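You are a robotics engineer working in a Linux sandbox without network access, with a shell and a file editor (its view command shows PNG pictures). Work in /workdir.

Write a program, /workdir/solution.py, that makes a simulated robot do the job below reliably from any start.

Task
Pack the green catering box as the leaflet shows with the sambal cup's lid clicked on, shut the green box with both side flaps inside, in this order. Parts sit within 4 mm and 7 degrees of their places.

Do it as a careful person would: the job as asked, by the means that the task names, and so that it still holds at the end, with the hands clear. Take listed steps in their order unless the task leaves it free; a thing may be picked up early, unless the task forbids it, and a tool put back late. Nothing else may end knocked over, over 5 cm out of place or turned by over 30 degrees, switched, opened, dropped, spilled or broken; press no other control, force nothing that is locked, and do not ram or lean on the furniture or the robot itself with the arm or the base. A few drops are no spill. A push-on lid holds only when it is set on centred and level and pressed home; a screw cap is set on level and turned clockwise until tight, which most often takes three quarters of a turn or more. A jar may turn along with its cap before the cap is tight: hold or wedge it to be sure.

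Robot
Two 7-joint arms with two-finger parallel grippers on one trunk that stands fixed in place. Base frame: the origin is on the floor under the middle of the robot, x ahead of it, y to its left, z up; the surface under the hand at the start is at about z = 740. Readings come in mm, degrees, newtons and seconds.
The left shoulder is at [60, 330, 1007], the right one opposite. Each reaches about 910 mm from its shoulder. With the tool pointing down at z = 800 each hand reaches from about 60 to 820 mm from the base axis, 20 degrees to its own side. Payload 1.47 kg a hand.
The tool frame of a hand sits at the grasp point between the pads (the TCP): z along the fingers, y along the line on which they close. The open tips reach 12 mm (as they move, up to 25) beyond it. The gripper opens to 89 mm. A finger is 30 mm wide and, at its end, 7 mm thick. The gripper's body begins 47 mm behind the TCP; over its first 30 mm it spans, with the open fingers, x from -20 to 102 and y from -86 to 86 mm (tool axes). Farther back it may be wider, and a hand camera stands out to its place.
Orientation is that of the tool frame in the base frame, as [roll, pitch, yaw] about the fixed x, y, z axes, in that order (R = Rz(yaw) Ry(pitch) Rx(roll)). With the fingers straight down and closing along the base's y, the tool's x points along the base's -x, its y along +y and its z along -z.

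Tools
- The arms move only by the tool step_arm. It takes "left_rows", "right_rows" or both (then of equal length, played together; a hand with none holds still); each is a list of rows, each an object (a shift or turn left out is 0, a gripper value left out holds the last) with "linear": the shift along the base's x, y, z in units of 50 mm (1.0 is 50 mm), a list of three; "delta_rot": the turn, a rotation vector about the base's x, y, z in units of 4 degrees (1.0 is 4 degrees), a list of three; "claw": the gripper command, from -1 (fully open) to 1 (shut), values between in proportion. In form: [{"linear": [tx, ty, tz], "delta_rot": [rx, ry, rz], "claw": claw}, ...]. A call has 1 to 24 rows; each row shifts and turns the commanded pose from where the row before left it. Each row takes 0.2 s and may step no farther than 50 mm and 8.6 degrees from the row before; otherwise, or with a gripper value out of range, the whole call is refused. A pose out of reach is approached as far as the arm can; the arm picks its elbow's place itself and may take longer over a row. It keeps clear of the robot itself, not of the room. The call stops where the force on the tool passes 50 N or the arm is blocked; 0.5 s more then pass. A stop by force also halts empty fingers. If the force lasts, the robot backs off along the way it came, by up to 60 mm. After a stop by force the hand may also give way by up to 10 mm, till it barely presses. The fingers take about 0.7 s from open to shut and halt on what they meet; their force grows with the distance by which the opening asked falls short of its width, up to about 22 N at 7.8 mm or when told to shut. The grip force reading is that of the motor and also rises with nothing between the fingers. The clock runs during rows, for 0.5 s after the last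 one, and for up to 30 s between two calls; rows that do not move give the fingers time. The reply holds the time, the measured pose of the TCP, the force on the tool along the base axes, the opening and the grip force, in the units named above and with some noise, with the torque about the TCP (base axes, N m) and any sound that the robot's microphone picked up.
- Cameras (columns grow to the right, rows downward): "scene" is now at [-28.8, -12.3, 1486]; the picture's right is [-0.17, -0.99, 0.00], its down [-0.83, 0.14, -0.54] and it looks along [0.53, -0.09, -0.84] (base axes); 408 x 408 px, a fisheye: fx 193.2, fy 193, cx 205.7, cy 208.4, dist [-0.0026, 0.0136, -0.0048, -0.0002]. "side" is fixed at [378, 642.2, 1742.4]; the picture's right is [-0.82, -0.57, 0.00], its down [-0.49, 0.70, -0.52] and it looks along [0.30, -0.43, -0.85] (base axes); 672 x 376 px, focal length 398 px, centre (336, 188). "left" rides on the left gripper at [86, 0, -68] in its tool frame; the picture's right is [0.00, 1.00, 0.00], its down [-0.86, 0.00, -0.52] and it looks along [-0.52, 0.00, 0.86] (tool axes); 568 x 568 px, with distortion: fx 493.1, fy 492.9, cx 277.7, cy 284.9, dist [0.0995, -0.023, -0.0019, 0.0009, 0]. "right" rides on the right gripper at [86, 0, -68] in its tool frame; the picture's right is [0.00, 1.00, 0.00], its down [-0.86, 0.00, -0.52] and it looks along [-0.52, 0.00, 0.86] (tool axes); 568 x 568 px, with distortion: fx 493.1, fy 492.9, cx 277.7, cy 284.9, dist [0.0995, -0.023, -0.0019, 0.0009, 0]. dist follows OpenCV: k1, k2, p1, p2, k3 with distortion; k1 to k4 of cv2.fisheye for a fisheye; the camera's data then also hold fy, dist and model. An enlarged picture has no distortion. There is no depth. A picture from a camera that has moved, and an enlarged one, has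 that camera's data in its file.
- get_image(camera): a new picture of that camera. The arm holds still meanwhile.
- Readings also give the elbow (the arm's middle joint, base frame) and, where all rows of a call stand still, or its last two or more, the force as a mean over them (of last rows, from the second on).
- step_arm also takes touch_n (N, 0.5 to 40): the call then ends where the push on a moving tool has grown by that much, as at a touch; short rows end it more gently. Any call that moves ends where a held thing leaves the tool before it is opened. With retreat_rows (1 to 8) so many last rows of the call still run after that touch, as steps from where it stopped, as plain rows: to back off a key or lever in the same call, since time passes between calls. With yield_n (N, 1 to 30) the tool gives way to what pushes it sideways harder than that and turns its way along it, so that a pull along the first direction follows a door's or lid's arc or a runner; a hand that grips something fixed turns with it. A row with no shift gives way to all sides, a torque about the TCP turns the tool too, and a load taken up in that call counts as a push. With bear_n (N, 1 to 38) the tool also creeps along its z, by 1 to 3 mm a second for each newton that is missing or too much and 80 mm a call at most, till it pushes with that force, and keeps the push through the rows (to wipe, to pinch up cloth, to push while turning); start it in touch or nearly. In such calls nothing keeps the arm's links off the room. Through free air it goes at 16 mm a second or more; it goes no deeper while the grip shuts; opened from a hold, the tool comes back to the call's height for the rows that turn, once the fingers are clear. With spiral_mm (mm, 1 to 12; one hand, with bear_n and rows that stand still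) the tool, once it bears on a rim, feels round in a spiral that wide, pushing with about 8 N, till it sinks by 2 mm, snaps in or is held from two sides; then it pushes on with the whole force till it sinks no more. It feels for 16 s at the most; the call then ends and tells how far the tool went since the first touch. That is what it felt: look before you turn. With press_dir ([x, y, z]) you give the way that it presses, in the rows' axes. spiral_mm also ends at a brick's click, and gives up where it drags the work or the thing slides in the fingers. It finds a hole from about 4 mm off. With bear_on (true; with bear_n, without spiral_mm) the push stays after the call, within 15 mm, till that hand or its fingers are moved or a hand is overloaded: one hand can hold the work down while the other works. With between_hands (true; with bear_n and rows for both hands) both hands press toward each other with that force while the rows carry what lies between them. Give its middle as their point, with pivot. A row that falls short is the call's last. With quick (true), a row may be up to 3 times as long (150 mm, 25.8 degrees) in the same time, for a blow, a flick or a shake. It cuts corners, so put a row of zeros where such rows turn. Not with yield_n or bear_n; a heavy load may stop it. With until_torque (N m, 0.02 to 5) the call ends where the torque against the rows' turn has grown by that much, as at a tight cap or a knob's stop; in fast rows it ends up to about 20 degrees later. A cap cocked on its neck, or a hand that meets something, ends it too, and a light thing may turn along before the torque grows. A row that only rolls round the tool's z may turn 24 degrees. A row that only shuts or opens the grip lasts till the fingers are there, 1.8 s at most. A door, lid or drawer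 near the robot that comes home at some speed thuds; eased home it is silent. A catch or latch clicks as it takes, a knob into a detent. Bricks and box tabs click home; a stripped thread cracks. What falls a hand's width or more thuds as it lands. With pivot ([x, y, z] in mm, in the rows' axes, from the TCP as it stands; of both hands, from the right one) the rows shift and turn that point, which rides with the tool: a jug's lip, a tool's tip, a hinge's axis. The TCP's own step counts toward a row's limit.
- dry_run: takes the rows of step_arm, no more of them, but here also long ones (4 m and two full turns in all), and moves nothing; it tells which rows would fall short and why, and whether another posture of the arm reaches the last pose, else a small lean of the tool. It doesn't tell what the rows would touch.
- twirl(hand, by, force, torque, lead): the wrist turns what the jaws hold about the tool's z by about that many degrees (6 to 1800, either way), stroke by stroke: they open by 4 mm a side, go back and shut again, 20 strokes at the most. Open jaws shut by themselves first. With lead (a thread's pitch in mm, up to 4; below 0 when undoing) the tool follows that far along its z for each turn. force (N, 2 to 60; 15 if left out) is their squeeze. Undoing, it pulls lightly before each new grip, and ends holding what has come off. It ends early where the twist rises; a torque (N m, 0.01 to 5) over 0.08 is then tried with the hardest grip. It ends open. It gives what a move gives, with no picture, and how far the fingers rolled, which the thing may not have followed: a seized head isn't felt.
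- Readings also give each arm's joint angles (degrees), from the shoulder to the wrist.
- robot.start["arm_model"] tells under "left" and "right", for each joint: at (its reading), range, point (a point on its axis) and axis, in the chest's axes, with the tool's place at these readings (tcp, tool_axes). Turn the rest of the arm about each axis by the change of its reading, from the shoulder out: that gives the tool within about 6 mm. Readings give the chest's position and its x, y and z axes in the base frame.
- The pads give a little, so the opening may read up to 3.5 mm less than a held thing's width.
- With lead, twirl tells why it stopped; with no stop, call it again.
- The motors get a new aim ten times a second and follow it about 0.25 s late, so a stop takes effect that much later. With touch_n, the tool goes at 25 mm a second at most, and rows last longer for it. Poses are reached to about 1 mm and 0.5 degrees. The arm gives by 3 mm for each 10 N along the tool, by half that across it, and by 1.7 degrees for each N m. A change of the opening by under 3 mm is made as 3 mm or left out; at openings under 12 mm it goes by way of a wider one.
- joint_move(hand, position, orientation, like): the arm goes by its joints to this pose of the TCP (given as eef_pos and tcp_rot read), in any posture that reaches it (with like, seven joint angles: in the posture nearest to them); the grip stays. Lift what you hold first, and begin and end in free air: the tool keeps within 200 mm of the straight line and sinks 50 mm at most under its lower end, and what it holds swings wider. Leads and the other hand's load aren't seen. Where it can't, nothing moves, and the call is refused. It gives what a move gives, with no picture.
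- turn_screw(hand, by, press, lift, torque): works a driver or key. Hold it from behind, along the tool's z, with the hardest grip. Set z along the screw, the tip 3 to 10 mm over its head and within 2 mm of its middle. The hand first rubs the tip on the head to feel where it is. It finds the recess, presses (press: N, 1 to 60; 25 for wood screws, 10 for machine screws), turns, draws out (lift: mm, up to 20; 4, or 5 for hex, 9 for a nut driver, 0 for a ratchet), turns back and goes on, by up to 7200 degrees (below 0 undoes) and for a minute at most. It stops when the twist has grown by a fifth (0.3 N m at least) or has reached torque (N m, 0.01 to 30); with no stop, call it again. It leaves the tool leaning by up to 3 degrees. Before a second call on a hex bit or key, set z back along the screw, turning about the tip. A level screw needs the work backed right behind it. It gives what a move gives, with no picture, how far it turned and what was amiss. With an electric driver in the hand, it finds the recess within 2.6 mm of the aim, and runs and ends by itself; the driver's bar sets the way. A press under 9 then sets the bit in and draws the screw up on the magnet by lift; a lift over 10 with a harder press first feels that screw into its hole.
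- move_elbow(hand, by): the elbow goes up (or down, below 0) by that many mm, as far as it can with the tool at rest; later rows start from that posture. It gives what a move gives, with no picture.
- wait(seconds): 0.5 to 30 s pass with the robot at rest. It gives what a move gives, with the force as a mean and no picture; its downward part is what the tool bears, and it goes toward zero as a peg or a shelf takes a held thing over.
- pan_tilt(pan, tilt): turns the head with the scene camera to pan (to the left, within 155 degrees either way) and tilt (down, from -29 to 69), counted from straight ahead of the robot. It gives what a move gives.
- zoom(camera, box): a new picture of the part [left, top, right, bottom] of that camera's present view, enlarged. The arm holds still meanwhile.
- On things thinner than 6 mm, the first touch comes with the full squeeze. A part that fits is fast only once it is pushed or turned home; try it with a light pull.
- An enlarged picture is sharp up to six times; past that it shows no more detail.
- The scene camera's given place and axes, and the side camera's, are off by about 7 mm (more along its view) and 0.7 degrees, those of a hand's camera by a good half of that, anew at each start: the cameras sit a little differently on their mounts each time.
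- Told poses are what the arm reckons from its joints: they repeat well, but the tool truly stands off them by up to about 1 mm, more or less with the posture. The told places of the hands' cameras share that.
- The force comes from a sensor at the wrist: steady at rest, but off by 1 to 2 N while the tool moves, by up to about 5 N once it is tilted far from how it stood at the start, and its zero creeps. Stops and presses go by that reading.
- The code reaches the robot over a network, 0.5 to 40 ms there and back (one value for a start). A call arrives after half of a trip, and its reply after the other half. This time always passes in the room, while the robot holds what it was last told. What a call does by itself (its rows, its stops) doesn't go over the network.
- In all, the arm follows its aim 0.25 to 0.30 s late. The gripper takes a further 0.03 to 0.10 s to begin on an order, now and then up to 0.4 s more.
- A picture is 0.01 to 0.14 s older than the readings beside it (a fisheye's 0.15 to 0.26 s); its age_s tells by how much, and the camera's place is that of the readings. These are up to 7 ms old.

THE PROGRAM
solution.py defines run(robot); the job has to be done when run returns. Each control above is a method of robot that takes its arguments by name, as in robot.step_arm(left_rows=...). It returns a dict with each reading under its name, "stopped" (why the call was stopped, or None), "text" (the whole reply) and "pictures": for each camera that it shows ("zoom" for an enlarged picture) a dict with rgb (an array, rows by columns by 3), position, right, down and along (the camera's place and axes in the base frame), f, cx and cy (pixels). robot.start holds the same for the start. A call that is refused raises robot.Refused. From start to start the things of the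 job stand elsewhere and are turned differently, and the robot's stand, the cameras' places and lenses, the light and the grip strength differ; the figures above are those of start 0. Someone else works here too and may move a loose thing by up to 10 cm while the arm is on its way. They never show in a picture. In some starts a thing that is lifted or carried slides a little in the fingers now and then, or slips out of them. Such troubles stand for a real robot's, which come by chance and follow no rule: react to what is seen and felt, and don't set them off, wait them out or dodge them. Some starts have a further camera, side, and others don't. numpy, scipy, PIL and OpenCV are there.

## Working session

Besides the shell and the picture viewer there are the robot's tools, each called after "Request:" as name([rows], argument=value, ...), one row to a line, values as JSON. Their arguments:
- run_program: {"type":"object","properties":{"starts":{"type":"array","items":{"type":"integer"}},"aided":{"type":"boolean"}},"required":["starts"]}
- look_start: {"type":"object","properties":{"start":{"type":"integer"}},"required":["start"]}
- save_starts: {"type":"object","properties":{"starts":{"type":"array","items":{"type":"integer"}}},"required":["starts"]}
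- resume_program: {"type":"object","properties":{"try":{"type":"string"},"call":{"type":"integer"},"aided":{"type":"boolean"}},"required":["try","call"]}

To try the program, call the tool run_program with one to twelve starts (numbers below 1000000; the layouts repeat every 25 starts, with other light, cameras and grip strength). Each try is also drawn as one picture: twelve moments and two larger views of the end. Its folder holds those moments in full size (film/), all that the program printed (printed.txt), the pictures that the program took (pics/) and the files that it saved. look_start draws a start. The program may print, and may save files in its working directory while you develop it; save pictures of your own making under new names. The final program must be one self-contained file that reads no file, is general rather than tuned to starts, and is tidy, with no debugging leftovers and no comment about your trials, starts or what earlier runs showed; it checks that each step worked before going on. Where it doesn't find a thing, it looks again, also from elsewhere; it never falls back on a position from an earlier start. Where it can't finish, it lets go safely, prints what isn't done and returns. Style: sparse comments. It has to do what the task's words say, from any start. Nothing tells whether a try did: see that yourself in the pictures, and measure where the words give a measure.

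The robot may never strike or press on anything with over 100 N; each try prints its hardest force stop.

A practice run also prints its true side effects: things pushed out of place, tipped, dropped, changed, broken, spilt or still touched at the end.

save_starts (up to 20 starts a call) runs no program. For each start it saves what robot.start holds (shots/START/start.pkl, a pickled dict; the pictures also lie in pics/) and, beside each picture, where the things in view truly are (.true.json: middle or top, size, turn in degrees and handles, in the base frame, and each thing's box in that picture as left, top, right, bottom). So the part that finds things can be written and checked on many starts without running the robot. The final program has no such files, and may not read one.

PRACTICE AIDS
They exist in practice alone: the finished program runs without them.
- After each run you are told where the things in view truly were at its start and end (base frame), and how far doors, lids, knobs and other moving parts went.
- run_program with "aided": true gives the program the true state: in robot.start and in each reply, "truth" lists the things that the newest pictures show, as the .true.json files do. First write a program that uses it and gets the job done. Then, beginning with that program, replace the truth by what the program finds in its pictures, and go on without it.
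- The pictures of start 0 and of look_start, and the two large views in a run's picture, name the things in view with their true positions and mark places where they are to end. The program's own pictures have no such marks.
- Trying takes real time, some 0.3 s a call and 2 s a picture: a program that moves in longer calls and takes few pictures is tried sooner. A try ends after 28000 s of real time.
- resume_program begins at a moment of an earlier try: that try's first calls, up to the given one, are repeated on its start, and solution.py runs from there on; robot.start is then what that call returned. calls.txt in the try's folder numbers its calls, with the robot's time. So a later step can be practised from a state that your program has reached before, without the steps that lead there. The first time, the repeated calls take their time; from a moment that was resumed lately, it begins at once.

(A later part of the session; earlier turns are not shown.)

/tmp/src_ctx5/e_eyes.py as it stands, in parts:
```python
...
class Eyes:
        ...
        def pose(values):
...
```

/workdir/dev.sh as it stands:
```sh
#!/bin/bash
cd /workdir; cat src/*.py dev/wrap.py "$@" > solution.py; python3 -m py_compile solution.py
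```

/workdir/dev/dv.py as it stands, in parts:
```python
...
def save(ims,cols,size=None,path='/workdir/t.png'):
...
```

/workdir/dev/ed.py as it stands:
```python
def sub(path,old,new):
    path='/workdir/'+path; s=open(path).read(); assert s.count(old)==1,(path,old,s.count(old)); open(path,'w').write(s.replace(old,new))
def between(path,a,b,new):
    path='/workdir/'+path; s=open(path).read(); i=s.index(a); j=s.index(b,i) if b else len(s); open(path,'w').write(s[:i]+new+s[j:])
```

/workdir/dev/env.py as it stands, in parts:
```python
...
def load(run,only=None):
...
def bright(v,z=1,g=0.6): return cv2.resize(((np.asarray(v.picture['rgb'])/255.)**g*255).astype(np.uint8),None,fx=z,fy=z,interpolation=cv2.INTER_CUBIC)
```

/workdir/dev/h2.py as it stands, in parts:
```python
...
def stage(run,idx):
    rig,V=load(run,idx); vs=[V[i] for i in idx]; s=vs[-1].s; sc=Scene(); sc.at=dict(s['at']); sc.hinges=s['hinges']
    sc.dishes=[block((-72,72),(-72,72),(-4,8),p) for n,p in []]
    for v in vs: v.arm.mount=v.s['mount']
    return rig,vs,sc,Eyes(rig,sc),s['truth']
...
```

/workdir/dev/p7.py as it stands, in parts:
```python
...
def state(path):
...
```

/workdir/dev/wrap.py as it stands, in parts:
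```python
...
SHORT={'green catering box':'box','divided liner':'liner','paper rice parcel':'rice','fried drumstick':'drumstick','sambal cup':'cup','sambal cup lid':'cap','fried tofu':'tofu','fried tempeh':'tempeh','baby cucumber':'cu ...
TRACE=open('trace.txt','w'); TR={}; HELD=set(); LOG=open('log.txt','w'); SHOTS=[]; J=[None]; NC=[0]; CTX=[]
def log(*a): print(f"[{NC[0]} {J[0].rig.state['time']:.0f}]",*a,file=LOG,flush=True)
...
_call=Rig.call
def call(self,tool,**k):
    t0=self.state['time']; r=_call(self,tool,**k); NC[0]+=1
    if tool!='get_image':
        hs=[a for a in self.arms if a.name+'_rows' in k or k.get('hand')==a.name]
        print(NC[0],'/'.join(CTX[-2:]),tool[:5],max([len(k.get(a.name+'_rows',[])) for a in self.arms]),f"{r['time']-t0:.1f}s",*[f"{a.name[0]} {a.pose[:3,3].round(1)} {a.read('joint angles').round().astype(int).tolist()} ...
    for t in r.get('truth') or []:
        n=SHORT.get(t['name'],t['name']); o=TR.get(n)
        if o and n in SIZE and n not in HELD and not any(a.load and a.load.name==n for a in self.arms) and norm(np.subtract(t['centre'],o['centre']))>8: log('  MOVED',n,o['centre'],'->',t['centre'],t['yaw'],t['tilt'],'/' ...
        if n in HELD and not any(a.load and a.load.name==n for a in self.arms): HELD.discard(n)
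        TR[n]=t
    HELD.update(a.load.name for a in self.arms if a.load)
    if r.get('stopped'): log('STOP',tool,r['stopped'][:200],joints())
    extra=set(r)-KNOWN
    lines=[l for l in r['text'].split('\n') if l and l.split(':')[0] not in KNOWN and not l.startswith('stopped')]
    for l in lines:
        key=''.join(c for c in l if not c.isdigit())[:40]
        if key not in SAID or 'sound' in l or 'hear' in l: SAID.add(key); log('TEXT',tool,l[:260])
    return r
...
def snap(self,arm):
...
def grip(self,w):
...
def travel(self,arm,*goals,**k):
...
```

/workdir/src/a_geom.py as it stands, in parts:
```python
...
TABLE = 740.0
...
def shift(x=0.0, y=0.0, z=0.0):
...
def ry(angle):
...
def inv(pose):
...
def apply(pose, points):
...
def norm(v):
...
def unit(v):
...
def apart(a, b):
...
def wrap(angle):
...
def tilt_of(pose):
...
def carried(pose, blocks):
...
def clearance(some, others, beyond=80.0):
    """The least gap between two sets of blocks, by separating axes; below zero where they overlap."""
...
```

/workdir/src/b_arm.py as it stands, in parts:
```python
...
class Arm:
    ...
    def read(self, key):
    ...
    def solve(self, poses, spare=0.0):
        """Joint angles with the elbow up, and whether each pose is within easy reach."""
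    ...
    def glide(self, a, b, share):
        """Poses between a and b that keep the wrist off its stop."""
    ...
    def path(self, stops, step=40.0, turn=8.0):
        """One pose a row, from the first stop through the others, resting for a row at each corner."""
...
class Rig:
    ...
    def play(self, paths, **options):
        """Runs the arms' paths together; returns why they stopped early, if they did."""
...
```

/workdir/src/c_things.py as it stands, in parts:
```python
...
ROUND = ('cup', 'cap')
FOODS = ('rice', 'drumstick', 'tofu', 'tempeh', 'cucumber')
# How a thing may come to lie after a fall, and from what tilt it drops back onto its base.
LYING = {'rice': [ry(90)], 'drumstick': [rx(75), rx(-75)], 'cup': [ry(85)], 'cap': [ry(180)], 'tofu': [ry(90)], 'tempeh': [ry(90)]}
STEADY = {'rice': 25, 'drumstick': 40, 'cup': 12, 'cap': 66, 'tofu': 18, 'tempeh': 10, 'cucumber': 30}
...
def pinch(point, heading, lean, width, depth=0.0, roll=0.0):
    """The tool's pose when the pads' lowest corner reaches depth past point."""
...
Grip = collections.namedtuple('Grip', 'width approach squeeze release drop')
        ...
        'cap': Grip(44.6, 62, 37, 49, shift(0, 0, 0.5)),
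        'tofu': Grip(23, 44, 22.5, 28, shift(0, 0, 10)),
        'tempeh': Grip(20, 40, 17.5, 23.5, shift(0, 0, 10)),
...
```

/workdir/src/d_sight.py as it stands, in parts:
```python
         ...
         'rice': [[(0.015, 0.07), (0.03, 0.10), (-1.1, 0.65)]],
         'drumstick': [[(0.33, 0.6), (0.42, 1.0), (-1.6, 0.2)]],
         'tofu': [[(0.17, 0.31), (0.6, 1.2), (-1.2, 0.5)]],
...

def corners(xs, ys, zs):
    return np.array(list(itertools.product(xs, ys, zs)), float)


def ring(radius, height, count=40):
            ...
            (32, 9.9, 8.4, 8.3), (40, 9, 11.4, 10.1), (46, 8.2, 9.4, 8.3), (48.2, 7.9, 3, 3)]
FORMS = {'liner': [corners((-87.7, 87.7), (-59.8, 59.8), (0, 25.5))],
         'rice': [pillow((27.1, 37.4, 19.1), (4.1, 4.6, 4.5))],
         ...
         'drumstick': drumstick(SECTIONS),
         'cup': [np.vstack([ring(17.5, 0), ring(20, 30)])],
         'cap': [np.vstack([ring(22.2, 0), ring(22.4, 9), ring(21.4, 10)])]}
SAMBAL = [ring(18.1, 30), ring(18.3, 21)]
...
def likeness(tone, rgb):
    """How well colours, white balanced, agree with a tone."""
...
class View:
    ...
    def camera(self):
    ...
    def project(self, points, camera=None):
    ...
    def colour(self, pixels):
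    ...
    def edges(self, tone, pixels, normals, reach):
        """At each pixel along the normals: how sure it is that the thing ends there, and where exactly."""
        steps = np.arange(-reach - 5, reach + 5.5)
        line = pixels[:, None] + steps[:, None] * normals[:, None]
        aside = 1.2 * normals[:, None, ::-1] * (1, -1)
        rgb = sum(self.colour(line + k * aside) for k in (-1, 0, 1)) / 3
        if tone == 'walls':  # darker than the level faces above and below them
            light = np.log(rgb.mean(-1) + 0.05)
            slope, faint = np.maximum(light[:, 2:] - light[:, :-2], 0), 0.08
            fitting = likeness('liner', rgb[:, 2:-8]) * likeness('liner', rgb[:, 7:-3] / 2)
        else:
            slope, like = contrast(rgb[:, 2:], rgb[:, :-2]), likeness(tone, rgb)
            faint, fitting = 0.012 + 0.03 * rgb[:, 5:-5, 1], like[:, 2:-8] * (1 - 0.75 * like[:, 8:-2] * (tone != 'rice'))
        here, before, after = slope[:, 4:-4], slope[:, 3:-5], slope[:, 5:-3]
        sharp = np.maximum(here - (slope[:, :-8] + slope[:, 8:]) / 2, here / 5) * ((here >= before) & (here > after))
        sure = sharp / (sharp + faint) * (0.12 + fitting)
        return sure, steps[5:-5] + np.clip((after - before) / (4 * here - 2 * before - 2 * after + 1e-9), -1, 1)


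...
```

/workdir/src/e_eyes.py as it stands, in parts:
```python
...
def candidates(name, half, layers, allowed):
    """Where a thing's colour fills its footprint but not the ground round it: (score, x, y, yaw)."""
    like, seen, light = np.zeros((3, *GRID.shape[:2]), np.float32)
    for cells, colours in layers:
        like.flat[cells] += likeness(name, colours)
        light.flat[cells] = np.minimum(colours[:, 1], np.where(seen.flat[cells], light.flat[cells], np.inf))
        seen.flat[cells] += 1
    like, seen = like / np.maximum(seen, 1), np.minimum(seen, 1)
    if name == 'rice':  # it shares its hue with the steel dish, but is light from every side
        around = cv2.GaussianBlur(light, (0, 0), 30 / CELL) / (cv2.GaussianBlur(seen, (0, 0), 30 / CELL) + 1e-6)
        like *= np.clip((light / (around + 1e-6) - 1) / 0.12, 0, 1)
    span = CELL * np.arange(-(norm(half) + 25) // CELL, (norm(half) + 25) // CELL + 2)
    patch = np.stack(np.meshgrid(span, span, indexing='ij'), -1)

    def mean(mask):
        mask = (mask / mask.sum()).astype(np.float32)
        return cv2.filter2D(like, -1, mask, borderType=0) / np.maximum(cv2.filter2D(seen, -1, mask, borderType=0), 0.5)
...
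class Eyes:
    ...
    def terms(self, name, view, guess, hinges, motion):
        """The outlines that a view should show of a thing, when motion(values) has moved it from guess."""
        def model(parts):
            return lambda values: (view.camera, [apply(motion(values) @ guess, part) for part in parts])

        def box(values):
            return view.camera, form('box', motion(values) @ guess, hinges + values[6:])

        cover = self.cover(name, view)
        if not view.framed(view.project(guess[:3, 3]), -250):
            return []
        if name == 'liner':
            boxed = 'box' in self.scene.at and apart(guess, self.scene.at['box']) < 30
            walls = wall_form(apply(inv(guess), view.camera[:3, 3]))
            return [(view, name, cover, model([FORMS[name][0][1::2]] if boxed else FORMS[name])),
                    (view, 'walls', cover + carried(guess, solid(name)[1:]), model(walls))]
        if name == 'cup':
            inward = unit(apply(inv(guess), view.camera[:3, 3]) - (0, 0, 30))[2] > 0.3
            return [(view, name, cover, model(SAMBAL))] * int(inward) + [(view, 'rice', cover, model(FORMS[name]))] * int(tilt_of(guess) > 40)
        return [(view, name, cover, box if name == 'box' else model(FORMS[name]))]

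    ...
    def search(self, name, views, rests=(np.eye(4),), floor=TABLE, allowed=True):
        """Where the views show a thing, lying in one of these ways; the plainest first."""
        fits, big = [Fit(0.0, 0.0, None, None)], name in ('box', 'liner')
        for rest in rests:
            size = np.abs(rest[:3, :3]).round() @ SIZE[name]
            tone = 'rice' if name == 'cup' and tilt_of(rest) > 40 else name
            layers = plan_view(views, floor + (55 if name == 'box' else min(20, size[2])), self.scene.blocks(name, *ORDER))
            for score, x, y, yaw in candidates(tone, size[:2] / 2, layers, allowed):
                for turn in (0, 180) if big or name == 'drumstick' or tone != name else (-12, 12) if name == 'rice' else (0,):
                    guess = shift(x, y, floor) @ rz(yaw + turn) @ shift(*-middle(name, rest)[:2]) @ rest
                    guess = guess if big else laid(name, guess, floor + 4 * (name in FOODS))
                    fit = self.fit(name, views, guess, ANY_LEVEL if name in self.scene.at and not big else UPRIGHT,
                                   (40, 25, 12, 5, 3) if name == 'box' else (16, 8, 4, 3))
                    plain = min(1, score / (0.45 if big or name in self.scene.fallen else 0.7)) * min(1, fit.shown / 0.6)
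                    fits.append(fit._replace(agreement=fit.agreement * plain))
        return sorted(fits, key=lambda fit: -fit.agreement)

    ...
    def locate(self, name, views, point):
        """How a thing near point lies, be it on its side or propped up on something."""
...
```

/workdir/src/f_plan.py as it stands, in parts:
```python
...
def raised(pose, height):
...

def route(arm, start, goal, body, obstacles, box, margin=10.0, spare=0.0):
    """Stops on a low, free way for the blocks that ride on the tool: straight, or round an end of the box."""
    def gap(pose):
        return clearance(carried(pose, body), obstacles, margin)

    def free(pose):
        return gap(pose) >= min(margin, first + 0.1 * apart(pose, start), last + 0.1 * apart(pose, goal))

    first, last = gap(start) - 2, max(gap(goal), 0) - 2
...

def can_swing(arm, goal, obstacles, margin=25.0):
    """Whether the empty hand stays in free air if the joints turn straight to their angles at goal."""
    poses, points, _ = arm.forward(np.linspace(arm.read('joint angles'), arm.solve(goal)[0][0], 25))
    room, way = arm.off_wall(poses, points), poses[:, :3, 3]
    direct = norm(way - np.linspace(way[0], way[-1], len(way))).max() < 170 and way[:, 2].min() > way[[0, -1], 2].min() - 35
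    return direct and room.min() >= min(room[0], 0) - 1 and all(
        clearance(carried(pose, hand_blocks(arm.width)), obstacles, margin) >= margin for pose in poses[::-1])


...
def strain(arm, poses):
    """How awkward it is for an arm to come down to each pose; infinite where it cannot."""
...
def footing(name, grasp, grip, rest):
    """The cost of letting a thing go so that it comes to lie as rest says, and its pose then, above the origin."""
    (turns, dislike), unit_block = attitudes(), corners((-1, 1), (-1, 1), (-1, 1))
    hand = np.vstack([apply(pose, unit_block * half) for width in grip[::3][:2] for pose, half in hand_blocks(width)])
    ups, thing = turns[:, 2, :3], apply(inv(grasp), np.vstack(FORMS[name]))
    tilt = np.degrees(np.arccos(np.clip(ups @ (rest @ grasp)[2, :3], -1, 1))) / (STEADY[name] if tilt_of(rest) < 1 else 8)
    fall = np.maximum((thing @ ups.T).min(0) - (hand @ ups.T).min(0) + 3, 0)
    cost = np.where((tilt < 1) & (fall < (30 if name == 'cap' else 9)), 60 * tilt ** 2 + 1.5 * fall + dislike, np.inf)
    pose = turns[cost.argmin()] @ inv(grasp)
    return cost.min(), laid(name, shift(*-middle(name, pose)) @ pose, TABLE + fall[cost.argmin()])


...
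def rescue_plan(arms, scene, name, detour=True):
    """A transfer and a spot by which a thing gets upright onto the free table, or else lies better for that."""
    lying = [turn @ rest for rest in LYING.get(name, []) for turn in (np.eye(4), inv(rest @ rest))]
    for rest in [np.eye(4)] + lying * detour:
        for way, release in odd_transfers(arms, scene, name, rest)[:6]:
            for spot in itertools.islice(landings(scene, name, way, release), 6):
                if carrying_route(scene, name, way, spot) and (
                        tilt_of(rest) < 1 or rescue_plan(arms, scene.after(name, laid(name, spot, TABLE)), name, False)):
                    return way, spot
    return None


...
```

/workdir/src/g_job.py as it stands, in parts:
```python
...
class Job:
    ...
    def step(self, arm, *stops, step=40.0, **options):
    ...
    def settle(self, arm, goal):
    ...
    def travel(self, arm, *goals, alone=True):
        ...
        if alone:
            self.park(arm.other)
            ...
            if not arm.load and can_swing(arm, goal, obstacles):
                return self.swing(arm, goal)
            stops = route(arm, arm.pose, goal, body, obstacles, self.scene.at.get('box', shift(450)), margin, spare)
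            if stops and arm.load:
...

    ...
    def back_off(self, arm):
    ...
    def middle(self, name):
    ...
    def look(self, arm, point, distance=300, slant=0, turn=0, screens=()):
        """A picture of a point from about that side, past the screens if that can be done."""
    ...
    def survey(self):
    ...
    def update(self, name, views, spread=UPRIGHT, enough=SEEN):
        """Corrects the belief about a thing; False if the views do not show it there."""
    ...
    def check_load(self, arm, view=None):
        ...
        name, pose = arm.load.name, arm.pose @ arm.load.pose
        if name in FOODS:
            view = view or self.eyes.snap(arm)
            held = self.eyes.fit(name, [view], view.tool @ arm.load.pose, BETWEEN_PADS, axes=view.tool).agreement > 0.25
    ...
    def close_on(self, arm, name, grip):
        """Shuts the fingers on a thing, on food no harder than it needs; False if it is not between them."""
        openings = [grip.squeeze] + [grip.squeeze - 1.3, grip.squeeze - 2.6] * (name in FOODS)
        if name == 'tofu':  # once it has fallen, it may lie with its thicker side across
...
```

```bash
cd /workdir; python3 - <<'EOF'
exec(open('dev/ed.py').read())
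sub('dev/wrap.py',"    t0=self.state['time']; r=_call(self,tool,**k); NC[0]+=1\n","    if _time.time()-BEGAN>WALL[0]: raise RuntimeError('wall time is up')\n    t0=self.state['time']; r=_call(self,tool,**k); NC[0]+=1\n")
sub('dev/wrap.py',"TRACE=open(","BEGAN=_time.time(); WALL=[2100]\nTRACE=open(")
EOF
cat > dev/x6.py <<'EOF'

WALL[0]=500
def _run(robot):
    job=Job(robot); job.survey(); arm=job.rig.right; sc=job.scene
    long=int(abs(START['left_eef_pos'][0]*10))%3!=0
    job.update('tofu',[job.look(arm,job.middle('tofu'))]); P=sc.at['tofu']; w=55 if long else 23
    G=[P@pinch((0,0,14.5),h,0,w,5) for h in ((0,180) if long else (90,-90))]
    G=G[int(np.argmin(strain(arm,np.array(G))))]
    arm.grip(w+14); job.travel(arm,raised(G,70)); job.step(arm,G,step=10,touch_n=5); job.settle(arm,G)
    out=[]
    for a in ((53,52,51.3,50.6,50,49.4,48.8,48,47,46) if long else (23.5,23,22.5,22,21.5,21,20.5,20,19.3,18.5)):
        job.rig.heard=''; arm.grip(a); t=f"{a}: {arm.width},{arm.read('finger_force')}"; job.rig.call('wait',seconds=0.5); t+=f" {arm.width},{arm.read('finger_force')}"
        job.rig.play({arm:arm.path([arm.pose,raised(G,8)],20)}); job.eyes.snap(arm); t+=f" up{TR['tofu']['centre'][2]-758:.0f} {arm.width},{arm.read('finger_force')} {job.rig.heard.replace('None','')} {[k for k in TR['tofu'] if k not in('name','centre','size','yaw','tilt','foot_top_z','box')] if a in (53,23.5,46,18.5) else ''} {TR['tofu']['size'] if a in(53,23.5) else ''}"
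        job.rig.play({arm:arm.path([arm.pose,G],20)}); arm.grip(w+8); print(t)
    job.back_off(arm)
result=lambda n:''
EOF
./dev.sh dev/x6.py; python3 - <<'EOF'
import pickle
print([(s,int(abs(pickle.load(open(f'/workdir/shots/{s}/start.pkl','rb'))['left_eef_pos'][0]*10))%3!=0) for s in (0,1,3,6,7,9,12)])
EOF
```

```text
[(0, False), (1, True), (3, True), (6, True), (7, False), (9, False), (12, False)]
```

Request:
run_program(starts=[0,1,6], aided=true)

```text
start 0: the program ran to its end; ended at 96 s after 87 calls; force stops 0; side effects: none; picture: runs/043_start0/film.png
truly, at the start (base frame, mm): green catering box middle [452.0, 110.0, 769.0], turned -27.0 degrees; divided liner middle [453.0, 334.0, 753.0], turned 92.0 degrees; paper rice parcel middle [698.0, 314.0, 764.0], turned -96.0 degrees; baby cucumber middle [607.0, -250.0, 756.0], turned -17.0 degrees; fried drumstick middle [686.0, 204.0, 760.0], turned -88.0 degrees; sambal cup middle [609.0, -98.0, 755.0], turned -180.0 degrees; fried tofu middle [599.0, -314.0, 758.0], turned -102.0 degrees; fried tempeh middle [591.0, -377.0, 760.0], turned -93.0 degrees; sambal cup lid middle [810.0, 30.0, 745.0], turned 100.0 degrees; lid side flap middle [381.0, 241.0, 856.0], turned to -0.0 degrees (shut 101.0, open 0.0); box lid middle [491.0, 186.0, 865.0], turned to -8.1 degrees (shut 97.0, open 0.0); lid side flap middle [600.0, 128.0, 856.0], turned to -0.0 degrees (shut 101.0, open 0.0); shallow steel dish middle [691.0, 249.0, 746.0], turned -96.0 degrees
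truly, at the end (base frame, mm): green catering box middle [452.0, 110.0, 769.0], turned -27.0 degrees; divided liner middle [453.0, 334.0, 753.0], turned 92.0 degrees; paper rice parcel middle [698.0, 314.0, 764.0], turned -96.0 degrees; baby cucumber middle [607.0, -250.0, 756.0], turned -17.0 degrees; fried drumstick middle [686.0, 204.0, 760.0], turned -88.0 degrees; sambal cup middle [609.0, -98.0, 755.0], turned -180.0 degrees; fried tofu middle [600.0, -315.0, 758.0], turned -101.0 degrees; fried tempeh middle [591.0, -377.0, 760.0], turned -93.0 degrees; sambal cup lid middle [810.0, 30.0, 745.0], turned 100.0 degrees; shallow steel dish middle [599.0, -314.0, 746.0], turned -97.0 degrees; lid side flap middle [381.0, 241.0, 856.0], turned to -0.0 degrees (shut 101.0, open 0.0); box lid middle [491.0, 186.0, 865.0], turned to -8.1 degrees (shut 97.0, open 0.0); sweet soy bottle middle [921.0, -400.0, 829.0], turned -90.0 degrees; lid side flap middle [600.0, 128.0, 856.0], turned to -0.0 degrees (shut 101.0, open 0.0)
truly, parts that move: lid side flap turns from 101 (shut) to 0 (open) degrees: -0 at the start, -0 to -0 on the way, -0 at the end; box lid turns from 97 (shut) to 0 (open) degrees: -8.1 at the start, -8.1 to -8.1 on the way, -8.1 at the end; lid side flap turns from 101 (shut) to 0 (open) degrees: -0 at the start, -0 to -0 on the way, -0 at the end
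23.5: 24.1,1.3 24.1,0.9 up9 24.1,1.7  [] [27.0, 56.0, 29.0]
23: 24.1,1.6 24.1,1.9 up8 24.1,1.6   
22.5: 23.8,2.0 23.8,2.1 up8 23.8,1.7   
22: 22.7,2.9 22.7,3.6 up7 22.7,2.7   
21.5: 23.0,2.0 23.0,2.8 up7 23.0,1.9   
21: 22.3,3.5 22.7,3.0 up7 22.7,3.1   
20.5: 22.3,3.9 22.3,3.9 up7 22.3,3.7   
20: 22.0,4.2 22.3,3.8 up7 22.0,3.8   
19.3: 21.6,5.2 21.6,4.7 up9 21.6,5.7   
18.5: 21.2,5.7 21.6,5.7 up8 21.6,6.2  [] 
t=96 cpu=13

start 1: the program ran to its end; ended at 93 s after 87 calls; force stops 0; side effects: none; picture: runs/043_start1/film.png
truly, at the start (base frame, mm): green catering box middle [616.0, 5.0, 769.0], turned 97.0 degrees; divided liner middle [415.0, 288.0, 753.0], turned -171.0 degrees; paper rice parcel middle [703.0, 417.0, 764.0], turned -83.0 degrees; baby cucumber middle [684.0, -200.0, 756.0], turned -32.0 degrees; fried drumstick middle [717.0, 308.0, 760.0], turned -75.0 degrees; sambal cup middle [772.0, 139.0, 755.0], turned 128.0 degrees; fried tofu middle [659.0, -260.0, 758.0], turned -117.0 degrees; fried tempeh middle [635.0, -319.0, 760.0], turned -108.0 degrees; sambal cup lid middle [509.0, -171.0, 745.0], turned -100.0 degrees; lid side flap middle [548.0, -128.0, 856.0], turned to -0.0 degrees (shut 101.0, open 0.0); box lid middle [530.0, -7.0, 865.0], turned to -8.1 degrees (shut 97.0, open 0.0); lid side flap middle [516.0, 116.0, 856.0], turned to -0.0 degrees (shut 101.0, open 0.0); shallow steel dish middle [659.0, -260.0, 746.0], turned -112.0 degrees; shallow steel dish middle [711.0, 353.0, 746.0], turned -83.0 degrees
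truly, at the end (base frame, mm): green catering box middle [616.0, 5.0, 769.0], turned 97.0 degrees; divided liner middle [415.0, 288.0, 753.0], turned -171.0 degrees; paper rice parcel middle [703.0, 417.0, 764.0], turned -83.0 degrees; baby cucumber middle [684.0, -200.0, 756.0], turned -33.0 degrees; fried drumstick middle [717.0, 308.0, 760.0], turned -75.0 degrees; sambal cup middle [772.0, 139.0, 755.0], turned 128.0 degrees; fried tofu middle [661.0, -262.0, 758.0], turned -124.0 degrees; fried tempeh middle [635.0, -319.0, 760.0], turned -109.0 degrees; sambal cup lid middle [509.0, -171.0, 745.0], turned -100.0 degrees; shallow steel dish middle [659.0, -260.0, 746.0], turned -113.0 degrees; lid side flap middle [548.0, -128.0, 856.0], turned to -0.0 degrees (shut 101.0, open 0.0); sweet soy bottle middle [921.0, -350.0, 829.0], turned -90.0 degrees; box lid middle [530.0, -7.0, 865.0], turned to -8.1 degrees (shut 97.0, open 0.0); lid side flap middle [516.0, 116.0, 856.0], turned to -0.0 degrees (shut 101.0, open 0.0)
truly, parts that move: lid side flap turns from 101 (shut) to 0 (open) degrees: -0 at the start, -0 to -0 on the way, -0 at the end; box lid turns from 97 (shut) to 0 (open) degrees: -8.1 at the start, -8.1 to -8.1 on the way, -8.1 at the end; lid side flap turns from 101 (shut) to 0 (open) degrees: -0 at the start, -0 to -0 on the way, -0 at the end
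53: 53.3,1.3 53.3,0.4 up0 52.9,0.0  [] [27.0, 56.0, 29.0]
52: 49.2,0.2 52.9,0.5 up0 52.5,0.3   
51.3: 51.4,1.5 52.2,1.4 up8 51.4,1.0   
50.6: 51.1,1.0 51.1,1.7 up7 51.1,1.4   
50: 50.7,1.8 50.7,1.9 up8 50.7,1.6   
49.4: 50.3,2.6 50.3,1.5 up6 50.3,1.8   
48.8: 49.2,8.6 50.0,2.6 up7 49.6,2.6   
48: 48.8,2.8 48.8,2.7 up6 48.8,3.4   
47: 48.1,3.9 48.1,3.8 up5 48.1,2.9   
46: 47.4,3.5 47.7,4.2 up5 47.7,3.9  [] 
t=93 cpu=13

start 6: the program ran to its end; ended at 97 s after 87 calls; force stops 0; side effects: none; picture: runs/043_start6/film.png
truly, at the start (base frame, mm): green catering box middle [519.0, -57.0, 769.0], turned 148.0 degrees; divided liner middle [445.0, 223.0, 753.0], turned 88.0 degrees; paper rice parcel middle [723.0, 285.0, 764.0], turned -113.0 degrees; baby cucumber middle [673.0, -334.0, 756.0], turned -16.0 degrees; fried drumstick middle [681.0, 184.0, 760.0], turned -105.0 degrees; sambal cup middle [523.0, -250.0, 755.0], turned -126.0 degrees; fried tofu middle [666.0, -398.0, 758.0], turned -101.0 degrees; fried tempeh middle [660.0, -461.0, 760.0], turned -92.0 degrees; sambal cup lid middle [710.0, -141.0, 745.0], turned 2.0 degrees; box lid middle [473.0, -130.0, 865.0], turned to -8.1 degrees (shut 97.0, open 0.0); lid side flap middle [370.0, -63.0, 856.0], turned to -0.0 degrees (shut 101.0, open 0.0); lid side flap middle [578.0, -194.0, 856.0], turned to -0.0 degrees (shut 101.0, open 0.0); shallow steel dish middle [698.0, 225.0, 746.0], turned -113.0 degrees
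truly, at the end (base frame, mm): green catering box middle [519.0, -57.0, 769.0], turned 148.0 degrees; divided liner middle [445.0, 223.0, 753.0], turned 88.0 degrees; paper rice parcel middle [723.0, 285.0, 764.0], turned -113.0 degrees; baby cucumber middle [673.0, -334.0, 756.0], turned -16.0 degrees; fried drumstick middle [681.0, 184.0, 760.0], turned -105.0 degrees; sambal cup middle [523.0, -250.0, 755.0], turned -126.0 degrees; fried tofu middle [668.0, -399.0, 758.0], turned -104.0 degrees; fried tempeh middle [660.0, -461.0, 760.0], turned -92.0 degrees; sambal cup lid middle [710.0, -141.0, 745.0], turned 2.0 degrees; shallow steel dish middle [666.0, -398.0, 746.0], turned -96.0 degrees; lid side flap middle [578.0, -194.0, 856.0], turned to -0.0 degrees (shut 101.0, open 0.0); box lid middle [473.0, -130.0, 865.0], turned to -8.1 degrees (shut 97.0, open 0.0); lid side flap middle [370.0, -63.0, 856.0], turned to -0.0 degrees (shut 101.0, open 0.0)
truly, parts that move: box lid turns from 97 (shut) to 0 (open) degrees: -8.1 at the start, -8.1 to -8.1 on the way, -8.1 at the end; lid side flap turns from 101 (shut) to 0 (open) degrees: -0 at the start, -0 to -0 on the way, -0 at the end; lid side flap turns from 101 (shut) to 0 (open) degrees: -0 at the start, -0 to -0 on the way, -0 at the end; lid side flap turns from 101 (shut) to 0 (open) degrees: -0 at the start, -0 to -0 on the way, -0 at the end
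53: 53.5,0.7 53.2,1.1 up7 53.2,1.3  [] [27.0, 56.0, 29.0]
52: 52.4,1.0 52.4,1.1 up7 52.4,0.7   
51.3: 52.0,2.0 52.0,1.0 up7 52.0,0.8   
50.6: 51.6,1.6 51.6,1.8 up7 51.6,1.0   
50: 51.1,1.6 50.9,0.8 up5 50.9,1.2   
49.4: 50.4,2.9 49.9,2.7 up6 49.9,2.1   
48.8: 50.4,3.1 49.9,2.6 up7 49.9,2.5   
48: 49.6,3.3 49.6,2.5 up8 49.2,2.2   
47: 49.2,3.2 49.2,3.4 up9 48.8,2.6   
46: 48.0,3.7 48.0,4.6 up6 47.5,3.5  [] 
t=97 cpu=12
```

```bash
cd /workdir
python3 - <<'EOF'
exec(open('dev/ed.py').read())
between('src/f_plan.py','def route(','def can_swing(','''def route(arm, start, goal, body, obstacles, box=None, margin=10.0, spare=0.0):
    """Stops on a low, free way for the blocks that ride on the tool: straight, or round an end of the box."""
    def gap(pose):
        return clearance(carried(pose, body), obstacles, margin)

    def free(pose):
        return gap(pose) >= min(margin, first + 0.1 * apart(pose, start), last + 0.1 * apart(pose, goal))

    def passable(a, b):
        poses = arm.path([a, b], 20, 8)[:0:-1]
        return all(free(poses[k]) for k in np.argsort(np.arange(len(poses)) % 5, kind='stable')) and arm.solve(poses, spare)[1].all()

    first, last, detours, known = gap(start) - 2, max(gap(goal), 0) - 2, [], {}
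    if box is not None:
        sideways = [*apply(inv(box), [start[:3, 3], goal[:3, 3]])[:, 1], -30, 190]
        detours = [apply(box, [(x, y, 0) for y in ys])[:, :2] for x in (-320, -250, -190, 190, 250, 320)
                   for count in (1, 2) for ys in itertools.permutations(sideways, count)]
    ways = [(0, None, np.zeros((0, 2)), ())]
    low, high = sorted((start[2, 3], goal[2, 3]))
    for height in {high, *(TABLE + h for h in (135, 180, 240, 300) if TABLE + h > low)}:
        climb = 8 * (high - low + abs(height - high))
        ways.append((climb + apart(start, goal), height, np.zeros((0, 2)), ()))
        for points, shares in itertools.product(detours, ((0.4, 0.8), (0, 1), (0, 0), (1, 1))):
            length = norm(np.diff([start[:2, 3], *points, goal[:2, 3]], axis=0)).sum()
            ways.append((climb + length + 40 * len(points), height, points, shares[:len(points)]))
    for _, height, points, shares in sorted(ways, key=lambda way: way[0]):
        stops = [goal]
        if height:
            up, over = (raised(pose, height - pose[2, 3]) for pose in (start, goal))
            between = arm.glide(up, over, (0, *shares, 1))
            between[1:-1, :2, 3] = points
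            stops = [q for p, q in zip([start, *between], [*between, goal]) if np.abs(p - q).max() > 0.01] or stops
        legs = {np.round(leg, 2).tobytes(): leg for leg in zip([start] + stops, stops)}
        for key in reversed(legs) if all(known.get(key, True) for key in legs) else ():
            known[key] = known.get(key) or passable(*legs[key])
            if not known[key]:
                break
        if all(map(known.get, legs)):
            return stops
    return None


''')
sub('src/g_job.py',"stops = route(arm, arm.pose, goal, body, obstacles, self.scene.at.get('box', shift(450)), margin, spare)","stops = route(arm, arm.pose, goal, body, obstacles, self.scene.at.get('box', shift(450)) if arm.load else None, margin, spare)")
sub('src/c_things.py',"'cup': [ry(85)], 'cap'","'cup': [ry(85), ry(180)], 'cap'")
sub('src/c_things.py',"'tofu': Grip(23, 44, 22.5, 28,","'tofu': Grip(23, 44, 21.5, 28,")
between('src/g_job.py',"        openings = [grip.squeeze] + [grip.squeeze - 1.3","        if name in FOODS:\n            return abs(","""        thicker = name == 'tofu' and name in self.scene.fallen  # it may lie with its thicker side across
        for more in (2.2, 0, -1.3, -2.6)[1 - thicker:] if name in FOODS else (0,):
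            if name == 'tofu' or more:  # from afar the fingers would overshoot
                arm.grip(grip.release + 2)
            arm.grip(grip.squeeze + more)
            self.rig.call('wait', seconds=0.5)
            if arm.read('finger_force') > 2:
                break
""")
sub('src/f_plan.py',"""    tilt = np.degrees(np.arccos(np.clip(ups @ (rest @ grasp)[2, :3], -1, 1))) / (STEADY[name] if tilt_of(rest) < 1 else 8)
""","""    tilt = np.degrees(np.arccos(np.clip(ups @ (grasp if name in ROUND else rest @ grasp)[2, :3], -1, 1)))
    tilt = np.abs(tilt - tilt_of(rest) * (name in ROUND)) / (STEADY[name] if tilt_of(rest) < 1 else 8)
""")
sub('src/f_plan.py',"for width in grip[::3][:2] for","for width in (grip.width, grip.release) for")
sub('src/f_plan.py',"""    lying = [turn @ rest for rest in LYING.get(name, []) for turn in (np.eye(4), inv(rest @ rest))]
    for rest in [np.eye(4)] + lying * detour:
""","""    sides = [rest for lying in LYING.get(name, []) if tilt_of(lying) < 100 for rest in (lying, inv(lying))]
    for rest in [np.eye(4)] + sides * detour:
""")
sub('src/e_eyes.py',"""            inward = unit(apply(inv(guess), view.camera[:3, 3]) - (0, 0, 30))[2] > 0.3
            return [(view, name, cover, model(SAMBAL))] * int(inward) + [(view, 'rice', cover, model(FORMS[name]))] * int(tilt_of(guess) > 40)
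""","""            facing = unit(apply(inv(guess), view.camera[:3, 3]) - (0, 0, 15))[2]
            parts = [(name, SAMBAL, facing > 0.3), ('rice', FORMS[name], tilt_of(guess) > 40), ('rice', [BASE], facing < -0.3)]
            return [(view, tone, cover, model(part)) for tone, part, shown in parts if shown]
""")
sub('src/d_sight.py',"""FORMS = {'liner'""","""BASE = ring(17.5, 0)
FORMS = {'liner'""")
sub('src/d_sight.py',"np.vstack([ring(17.5, 0), ring(20, 30)])","np.vstack([BASE, ring(20, 30)])")
EOF
cat > dev/h3.py <<'EOF'
__name__='x'; exec(open('/workdir/dev/h2.py').read())
run,name=sys.argv[1:3]
for a in sys.argv[3:]:
    rig,vs,sc,eyes,T=stage(run,[int(i) for i in a.split(',')]); sc.fallen.add(name); t=time.time(); c=np.array(T[name]['centre'])
    for f in eyes.search(name,vs,[np.eye(4)]+LYING.get(name,[])*(name=='cup'))[:5]:
        if f.pose is not None: print(a,f'{f.agreement:.2f} {time.time()-t:.1f}s',f"tilt {tilt_of(f.pose):.0f} true {T[name]['tilt']} err {middle(name,f.pose)-c}")
EOF
export OMP_NUM_THREADS=1 OPENBLAS_NUM_THREADS=1; timeout 300 python3 dev/h3.py 042_start23 cup 74,75 74,75,80;  timeout 300 python3 dev/h2.py 042_start23 cup 86,87,88 90,91,92 
```

```text
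74,75 0.44 1.2s tilt 85 true 180 err [105.9 153.9   3.7]
74,75 0.44 1.2s tilt 85 true 180 err [  81.8 -342.     3.8]
74,75 0.43 1.2s tilt 85 true 180 err [ 94.2 -22.1   3.8]
74,75 0.41 1.2s tilt 0 true 180 err [-92.9  11.   -0.2]
74,75 0.39 1.2s tilt 180 true 180 err [ 91.1 -19.8   0.3]
74,75,80 0.46 1.5s tilt 85 true 180 err [ 74.7 -24.1   3.7]
74,75,80 0.44 1.5s tilt 85 true 180 err [  81.8 -342.     3.8]
74,75,80 0.42 1.5s tilt 85 true 180 err [-167.1 -327.6    3.6]
74,75,80 0.42 1.5s tilt 85 true 180 err [-165.1 -327.7    3.6]
74,75,80 0.39 1.5s tilt 0 true 180 err [-92.6   9.8  -1.3]
86,87,88 0.72 3.0s tilt 180 true 180 err [ 0.9  0.3 -0. ]
90,91,92 0.79 3.1s tilt 180 true 180 err [ 1.  -0.3 -0. ]
```

```bash
cd /workdir; cat > /tmp/q.py <<'EOF'
__name__='x'; exec(open('/workdir/dev/h2.py').read())
rig,vs,sc,eyes,T=stage('042_start23',[74,75,80,87,88]); c=np.array(T['cup']['centre'])
np.set_printoptions(precision=3)
ims=[]
for v in vs:
    def tone(p):
        px=v.project(np.array(p)+ring(6,0,20)); r,g,b=np.log(v.colour(px[:,None]).mean((0,1))+0.03); return np.array([r-g,g-b,g])
    print(v.index,'top',tone(c+(0,0,15)),'table',tone(c+(-10,-60,-15)))
for v in vs[:2]:
    ims+=[bright(v,1,0.8),(255*likeness('rice',v.raw/v.arm.grey)).astype(np.uint8)]
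save(ims,4,390)
EOF
timeout 100 python3 /tmp/q.py; grep -l "SLIP cup" runs/*/log.txt; grep -h "SLIP cup" runs/0[23]*/log.txt runs/040*/log.txt| cut -c1-170
```

```text
74 top [0.017 0.022 0.498] table [-0.005 -0.002  0.139]
75 top [0.013 0.016 0.537] table [-0.005 -0.011  0.193]
80 top [0.015 0.012 0.653] table [-0.007 -0.022  0.605]
87 top [0.015 0.011 0.607] table [-0.008 -0.024  0.629]
88 top [0.017 0.019 0.473] table [ 0.001  0.002 -0.034]
runs/036_start2/log.txt
runs/042_start23/log.txt
[331 450]   SLIP cup ['pack', 'bring'] from [538.5 -85.2 740. ] at [539.1 -85.1 811. ] lies [524.0, -131.0, 755.0] 150.0 tilt 0 [740.0, 770.0] box [401.8  -0.2]
```

View /workdir/t.png

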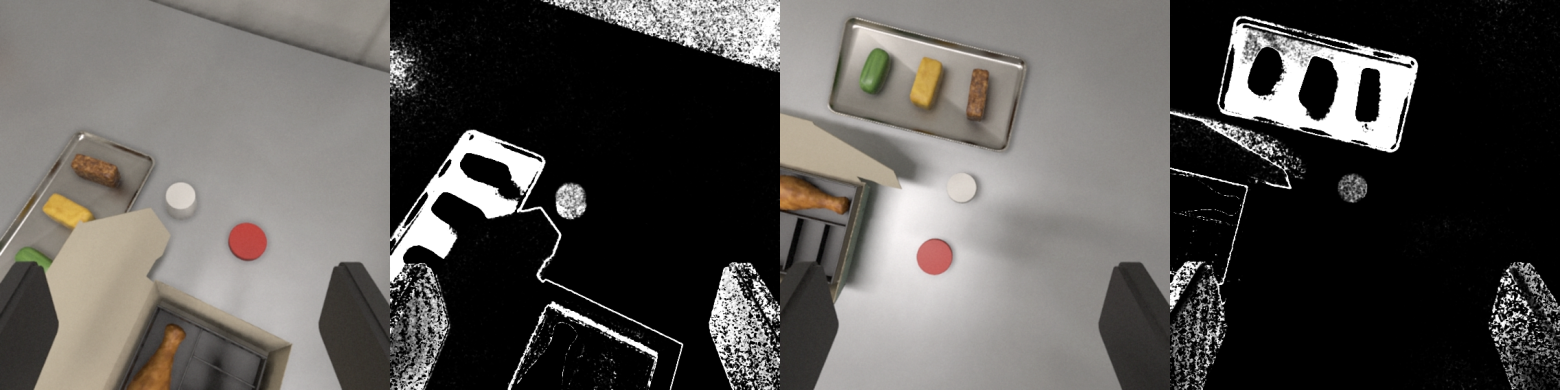

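```bash
cd /workdir; python3 - <<'EOF'
exec(open('dev/ed.py').read())
sub('src/d_sight.py',"""         'drumstick': [[(0.33""","""         'plastic': [[(0.008, 0.035), (0.005, 0.045), (-0.9, 0.9)]],
         'drumstick': [[(0.33""")
sub('src/d_sight.py',"(tone != 'rice'))","(tone not in PALE))")
sub('src/d_sight.py',"""

def corners(""","""PALE = ('rice', 'plastic')


def corners(""")
sub('src/e_eyes.py',"('rice', FORMS[name], tilt_of(guess) > 40), ('rice', [BASE], facing < -0.3)]","('plastic', FORMS[name], tilt_of(guess) > 40), ('plastic', [BASE], facing < -0.3)]")
sub('src/e_eyes.py',"tone = 'rice' if name == 'cup' and","tone = 'plastic' if name == 'cup' and")
sub('src/e_eyes.py',"    if name == 'rice':  # it shares its hue with the steel dish, but is light from every side","    if name in PALE:  # the steel dishes have this hue too, but are not light from every side")
EOF
sed -n 8,18p src/d_sight.py; export OMP_NUM_THREADS=1 OPENBLAS_NUM_THREADS=1; timeout 300 python3 dev/h3.py 042_start23 cup 74,75 74,75,80;  timeout 300 python3 dev/h2.py 042_start23 cup 86,87,88 90,91,92; ls runs/023_start6 | head -20; grep -n -i "cup" runs/023_start6/log.txt | head -20 | cut -c1-120
```

```text
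DARK = [(-0.3, 0.3), (-0.3, 0.3), (-5, -0.75)]
TONES = {'fingers': [DARK], 'liner': [DARK], 'cap': [RED, GLARING_RED], 'cup': [RED, GLARING_RED],
         'box': [[(0.035, 0.17), (0.085, 0.32), (-1.3, 0.7)], [(-0.9, -0.15), (0.05, 0.5), (-2.2, 0.1)]],
         'rice': [[(0.015, 0.07), (0.03, 0.10), (-1.1, 0.65)]],
         'plastic': [[(0.008, 0.035), (0.005, 0.045), (-0.9, 0.9)]],
         'drumstick': [[(0.33, 0.6), (0.42, 1.0), (-1.6, 0.2)]],
         'tofu': [[(0.17, 0.31), (0.6, 1.2), (-1.2, 0.5)]],
         'tempeh': [[(0.27, 0.5), (0.2, 0.58), (-1.9, -0.1)]],
         'cucumber': [[(-0.5, -0.14), (0.3, 0.95), (-1.6, 0.4)]]}
PALE = ('rice', 'plastic')

74,75 0.86 1.1s tilt 180 true 180 err [ 0.6 -0.8  1. ]
74,75 0.86 1.1s tilt 180 true 180 err [ 0.5 -0.8  1. ]
74,75 0.55 1.1s tilt 85 true 180 err [ 0.1 -0.6  3.7]
74,75 0.52 1.1s tilt 85 true 180 err [-154.4 -327.7    3.6]
74,75 0.49 1.1s tilt 85 true 180 err [138.6 148.6   3.7]
74,75,80 0.90 1.3s tilt 180 true 180 err [ 1.  -0.7  0.4]
74,75,80 0.89 1.3s tilt 180 true 180 err [ 1.  -0.7  0.4]
74,75,80 0.53 1.3s tilt 85 true 180 err [ 0.1 -0.9  3.5]
74,75,80 0.52 1.3s tilt 85 true 180 err [-154.4 -327.7    3.6]
74,75,80 0.48 1.3s tilt 85 true 180 err [-168.6 -327.6    3.6]
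86,87,88 0.92 3.1s tilt 180 true 180 err [ 1.   0.3 -0. ]
90,91,92 0.95 2.9s tilt 180 true 180 err [ 0.9 -0.3 -0. ]
calls.txt
film
film.png
log.txt
pics
printed.txt
shots.pkl
solution.py
state_106.pkl
state_135.pkl
state_79.pkl
7:[18 22]   search cup 8 0.85 err [3.9 0.8 0. ] 
76:[135 212] pack cup
77:[135 212] take cup
78:[138 220]   fit cup [37] 0.78 moved 0.4 err [ 1.4 -0.6  0. ]  
79:[141 222]   fit cup [38] 0.87 moved 3.5 err [ 2.9 -2.4  2.6]  
80:[141 222]   fit cup [37, 38] 0.74 moved 1.1 err [ 2.  -1.3  0. ]  
86:[148 236] TROUBLE in put the cup slipped out of the fingers
87:[148 236] TROUBLE in pack the cup slipped out of the fingers
88:[149 237] hunt cup
89:[155 245]   search cup 2 0.36 err [270.1  64.6  -4. ] 
90:[157 247]   search cup 3 0.39 err [270.   65.4  -4. ] 
91:[159 248]   search cup 4 0.35 err [271.2  61.7  -4. ] 
92:[161 252]   search cup 5 0.37 err [275.   52.6  -4. ] 
93:[164 259]   search cup 6 0.37 err [275.   52.6  -4. ] 
94:[167 267]   search cup 7 0.37 err [275.   52.6  -4. ] 
95:[170 274]   search cup 8 0.33 err [272.4  59.5  -4. ] 
96:[173 280]   search cup 9 0.33 err [272.4  59.5  -4. ] 
97:[175 284]   search cup 10 0.30 err [276.5  47.2  -4. ] 
98:[177 287]   search cup 11 0.35 err [271.7  85.   -4. ] 
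99:[180 295]   search cup 12 0.34 err [271.7  84.8  -4. ] 
```

```bash
cd /workdir; export OMP_NUM_THREADS=1 OPENBLAS_NUM_THREADS=1; python3 - <<'EOF'
import pickle
d=pickle.load(open('/workdir/runs/023_start6/shots.pkl','rb'))['shots']
print(len(d),d[-1].keys()); print([(i,s['ctx'][-1],s['truth']['cup']['centre'],s['truth']['cup'].get('tilt')) for i,s in enumerate(d) if 39<=i<=43])
EOF
sed -i "s/sc.hinges=s\['hinges'\]/sc.hinges=s.get('hinges',sc.hinges)/" dev/h2.py; timeout 200 python3 dev/h3.py 023_start6 cup 40,41 40,41,42,43 2>&1 | tail -10;  timeout 300 python3 dev/h2.py 023_start6 cup 40,41,42,43 2>&1 | tail -3
```

```text
116 dict_keys(['hand', 'pic', 'width', 'truth', 'at', 'load', 'near', 'hinges', 'ctx', 'call', 'mount', 'grey', 'packed'])
[(39, 'take', [523.0, -250.0, 755.0], 0), (40, 'hunt', [431.0, -209.0, 759.0], 85), (41, 'hunt', [431.0, -209.0, 759.0], 85), (42, 'hunt', [431.0, -209.0, 759.0], 85), (43, 'hunt', [431.0, -209.0, 759.0], 85)]
40,41 0.81 0.9s tilt 85 true 85 err [ 0.7 -0.5 -2.1]
40,41 0.61 0.9s tilt 180 true 85 err [ 1.7 -2.  -4.9]
40,41 0.60 0.9s tilt 180 true 85 err [ 2.  -1.6 -5.1]
40,41 0.59 0.9s tilt 85 true 85 err [ 2.  -1.1 -0.9]
40,41 0.36 0.9s tilt 0 true 85 err [270.2  63.9  -3.9]
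40,41,42,43 0.80 1.4s tilt 85 true 85 err [ 0.6 -0.8 -1.1]
40,41,42,43 0.55 1.4s tilt 85 true 85 err [ 2.2 -1.1 -0.4]
40,41,42,43 0.52 1.4s tilt 180 true 85 err [ 1.7 -0.4 -4.7]
40,41,42,43 0.51 1.4s tilt 180 true 85 err [ 1.6 -0.3 -4.5]
40,41,42,43 0.37 1.4s tilt 0 true 85 err [272.4  65.7  -5.5]
40,41,42,43 0.85 3.5s tilt 85 true 85 err [ 0.8 -0.6 -0.3]
```

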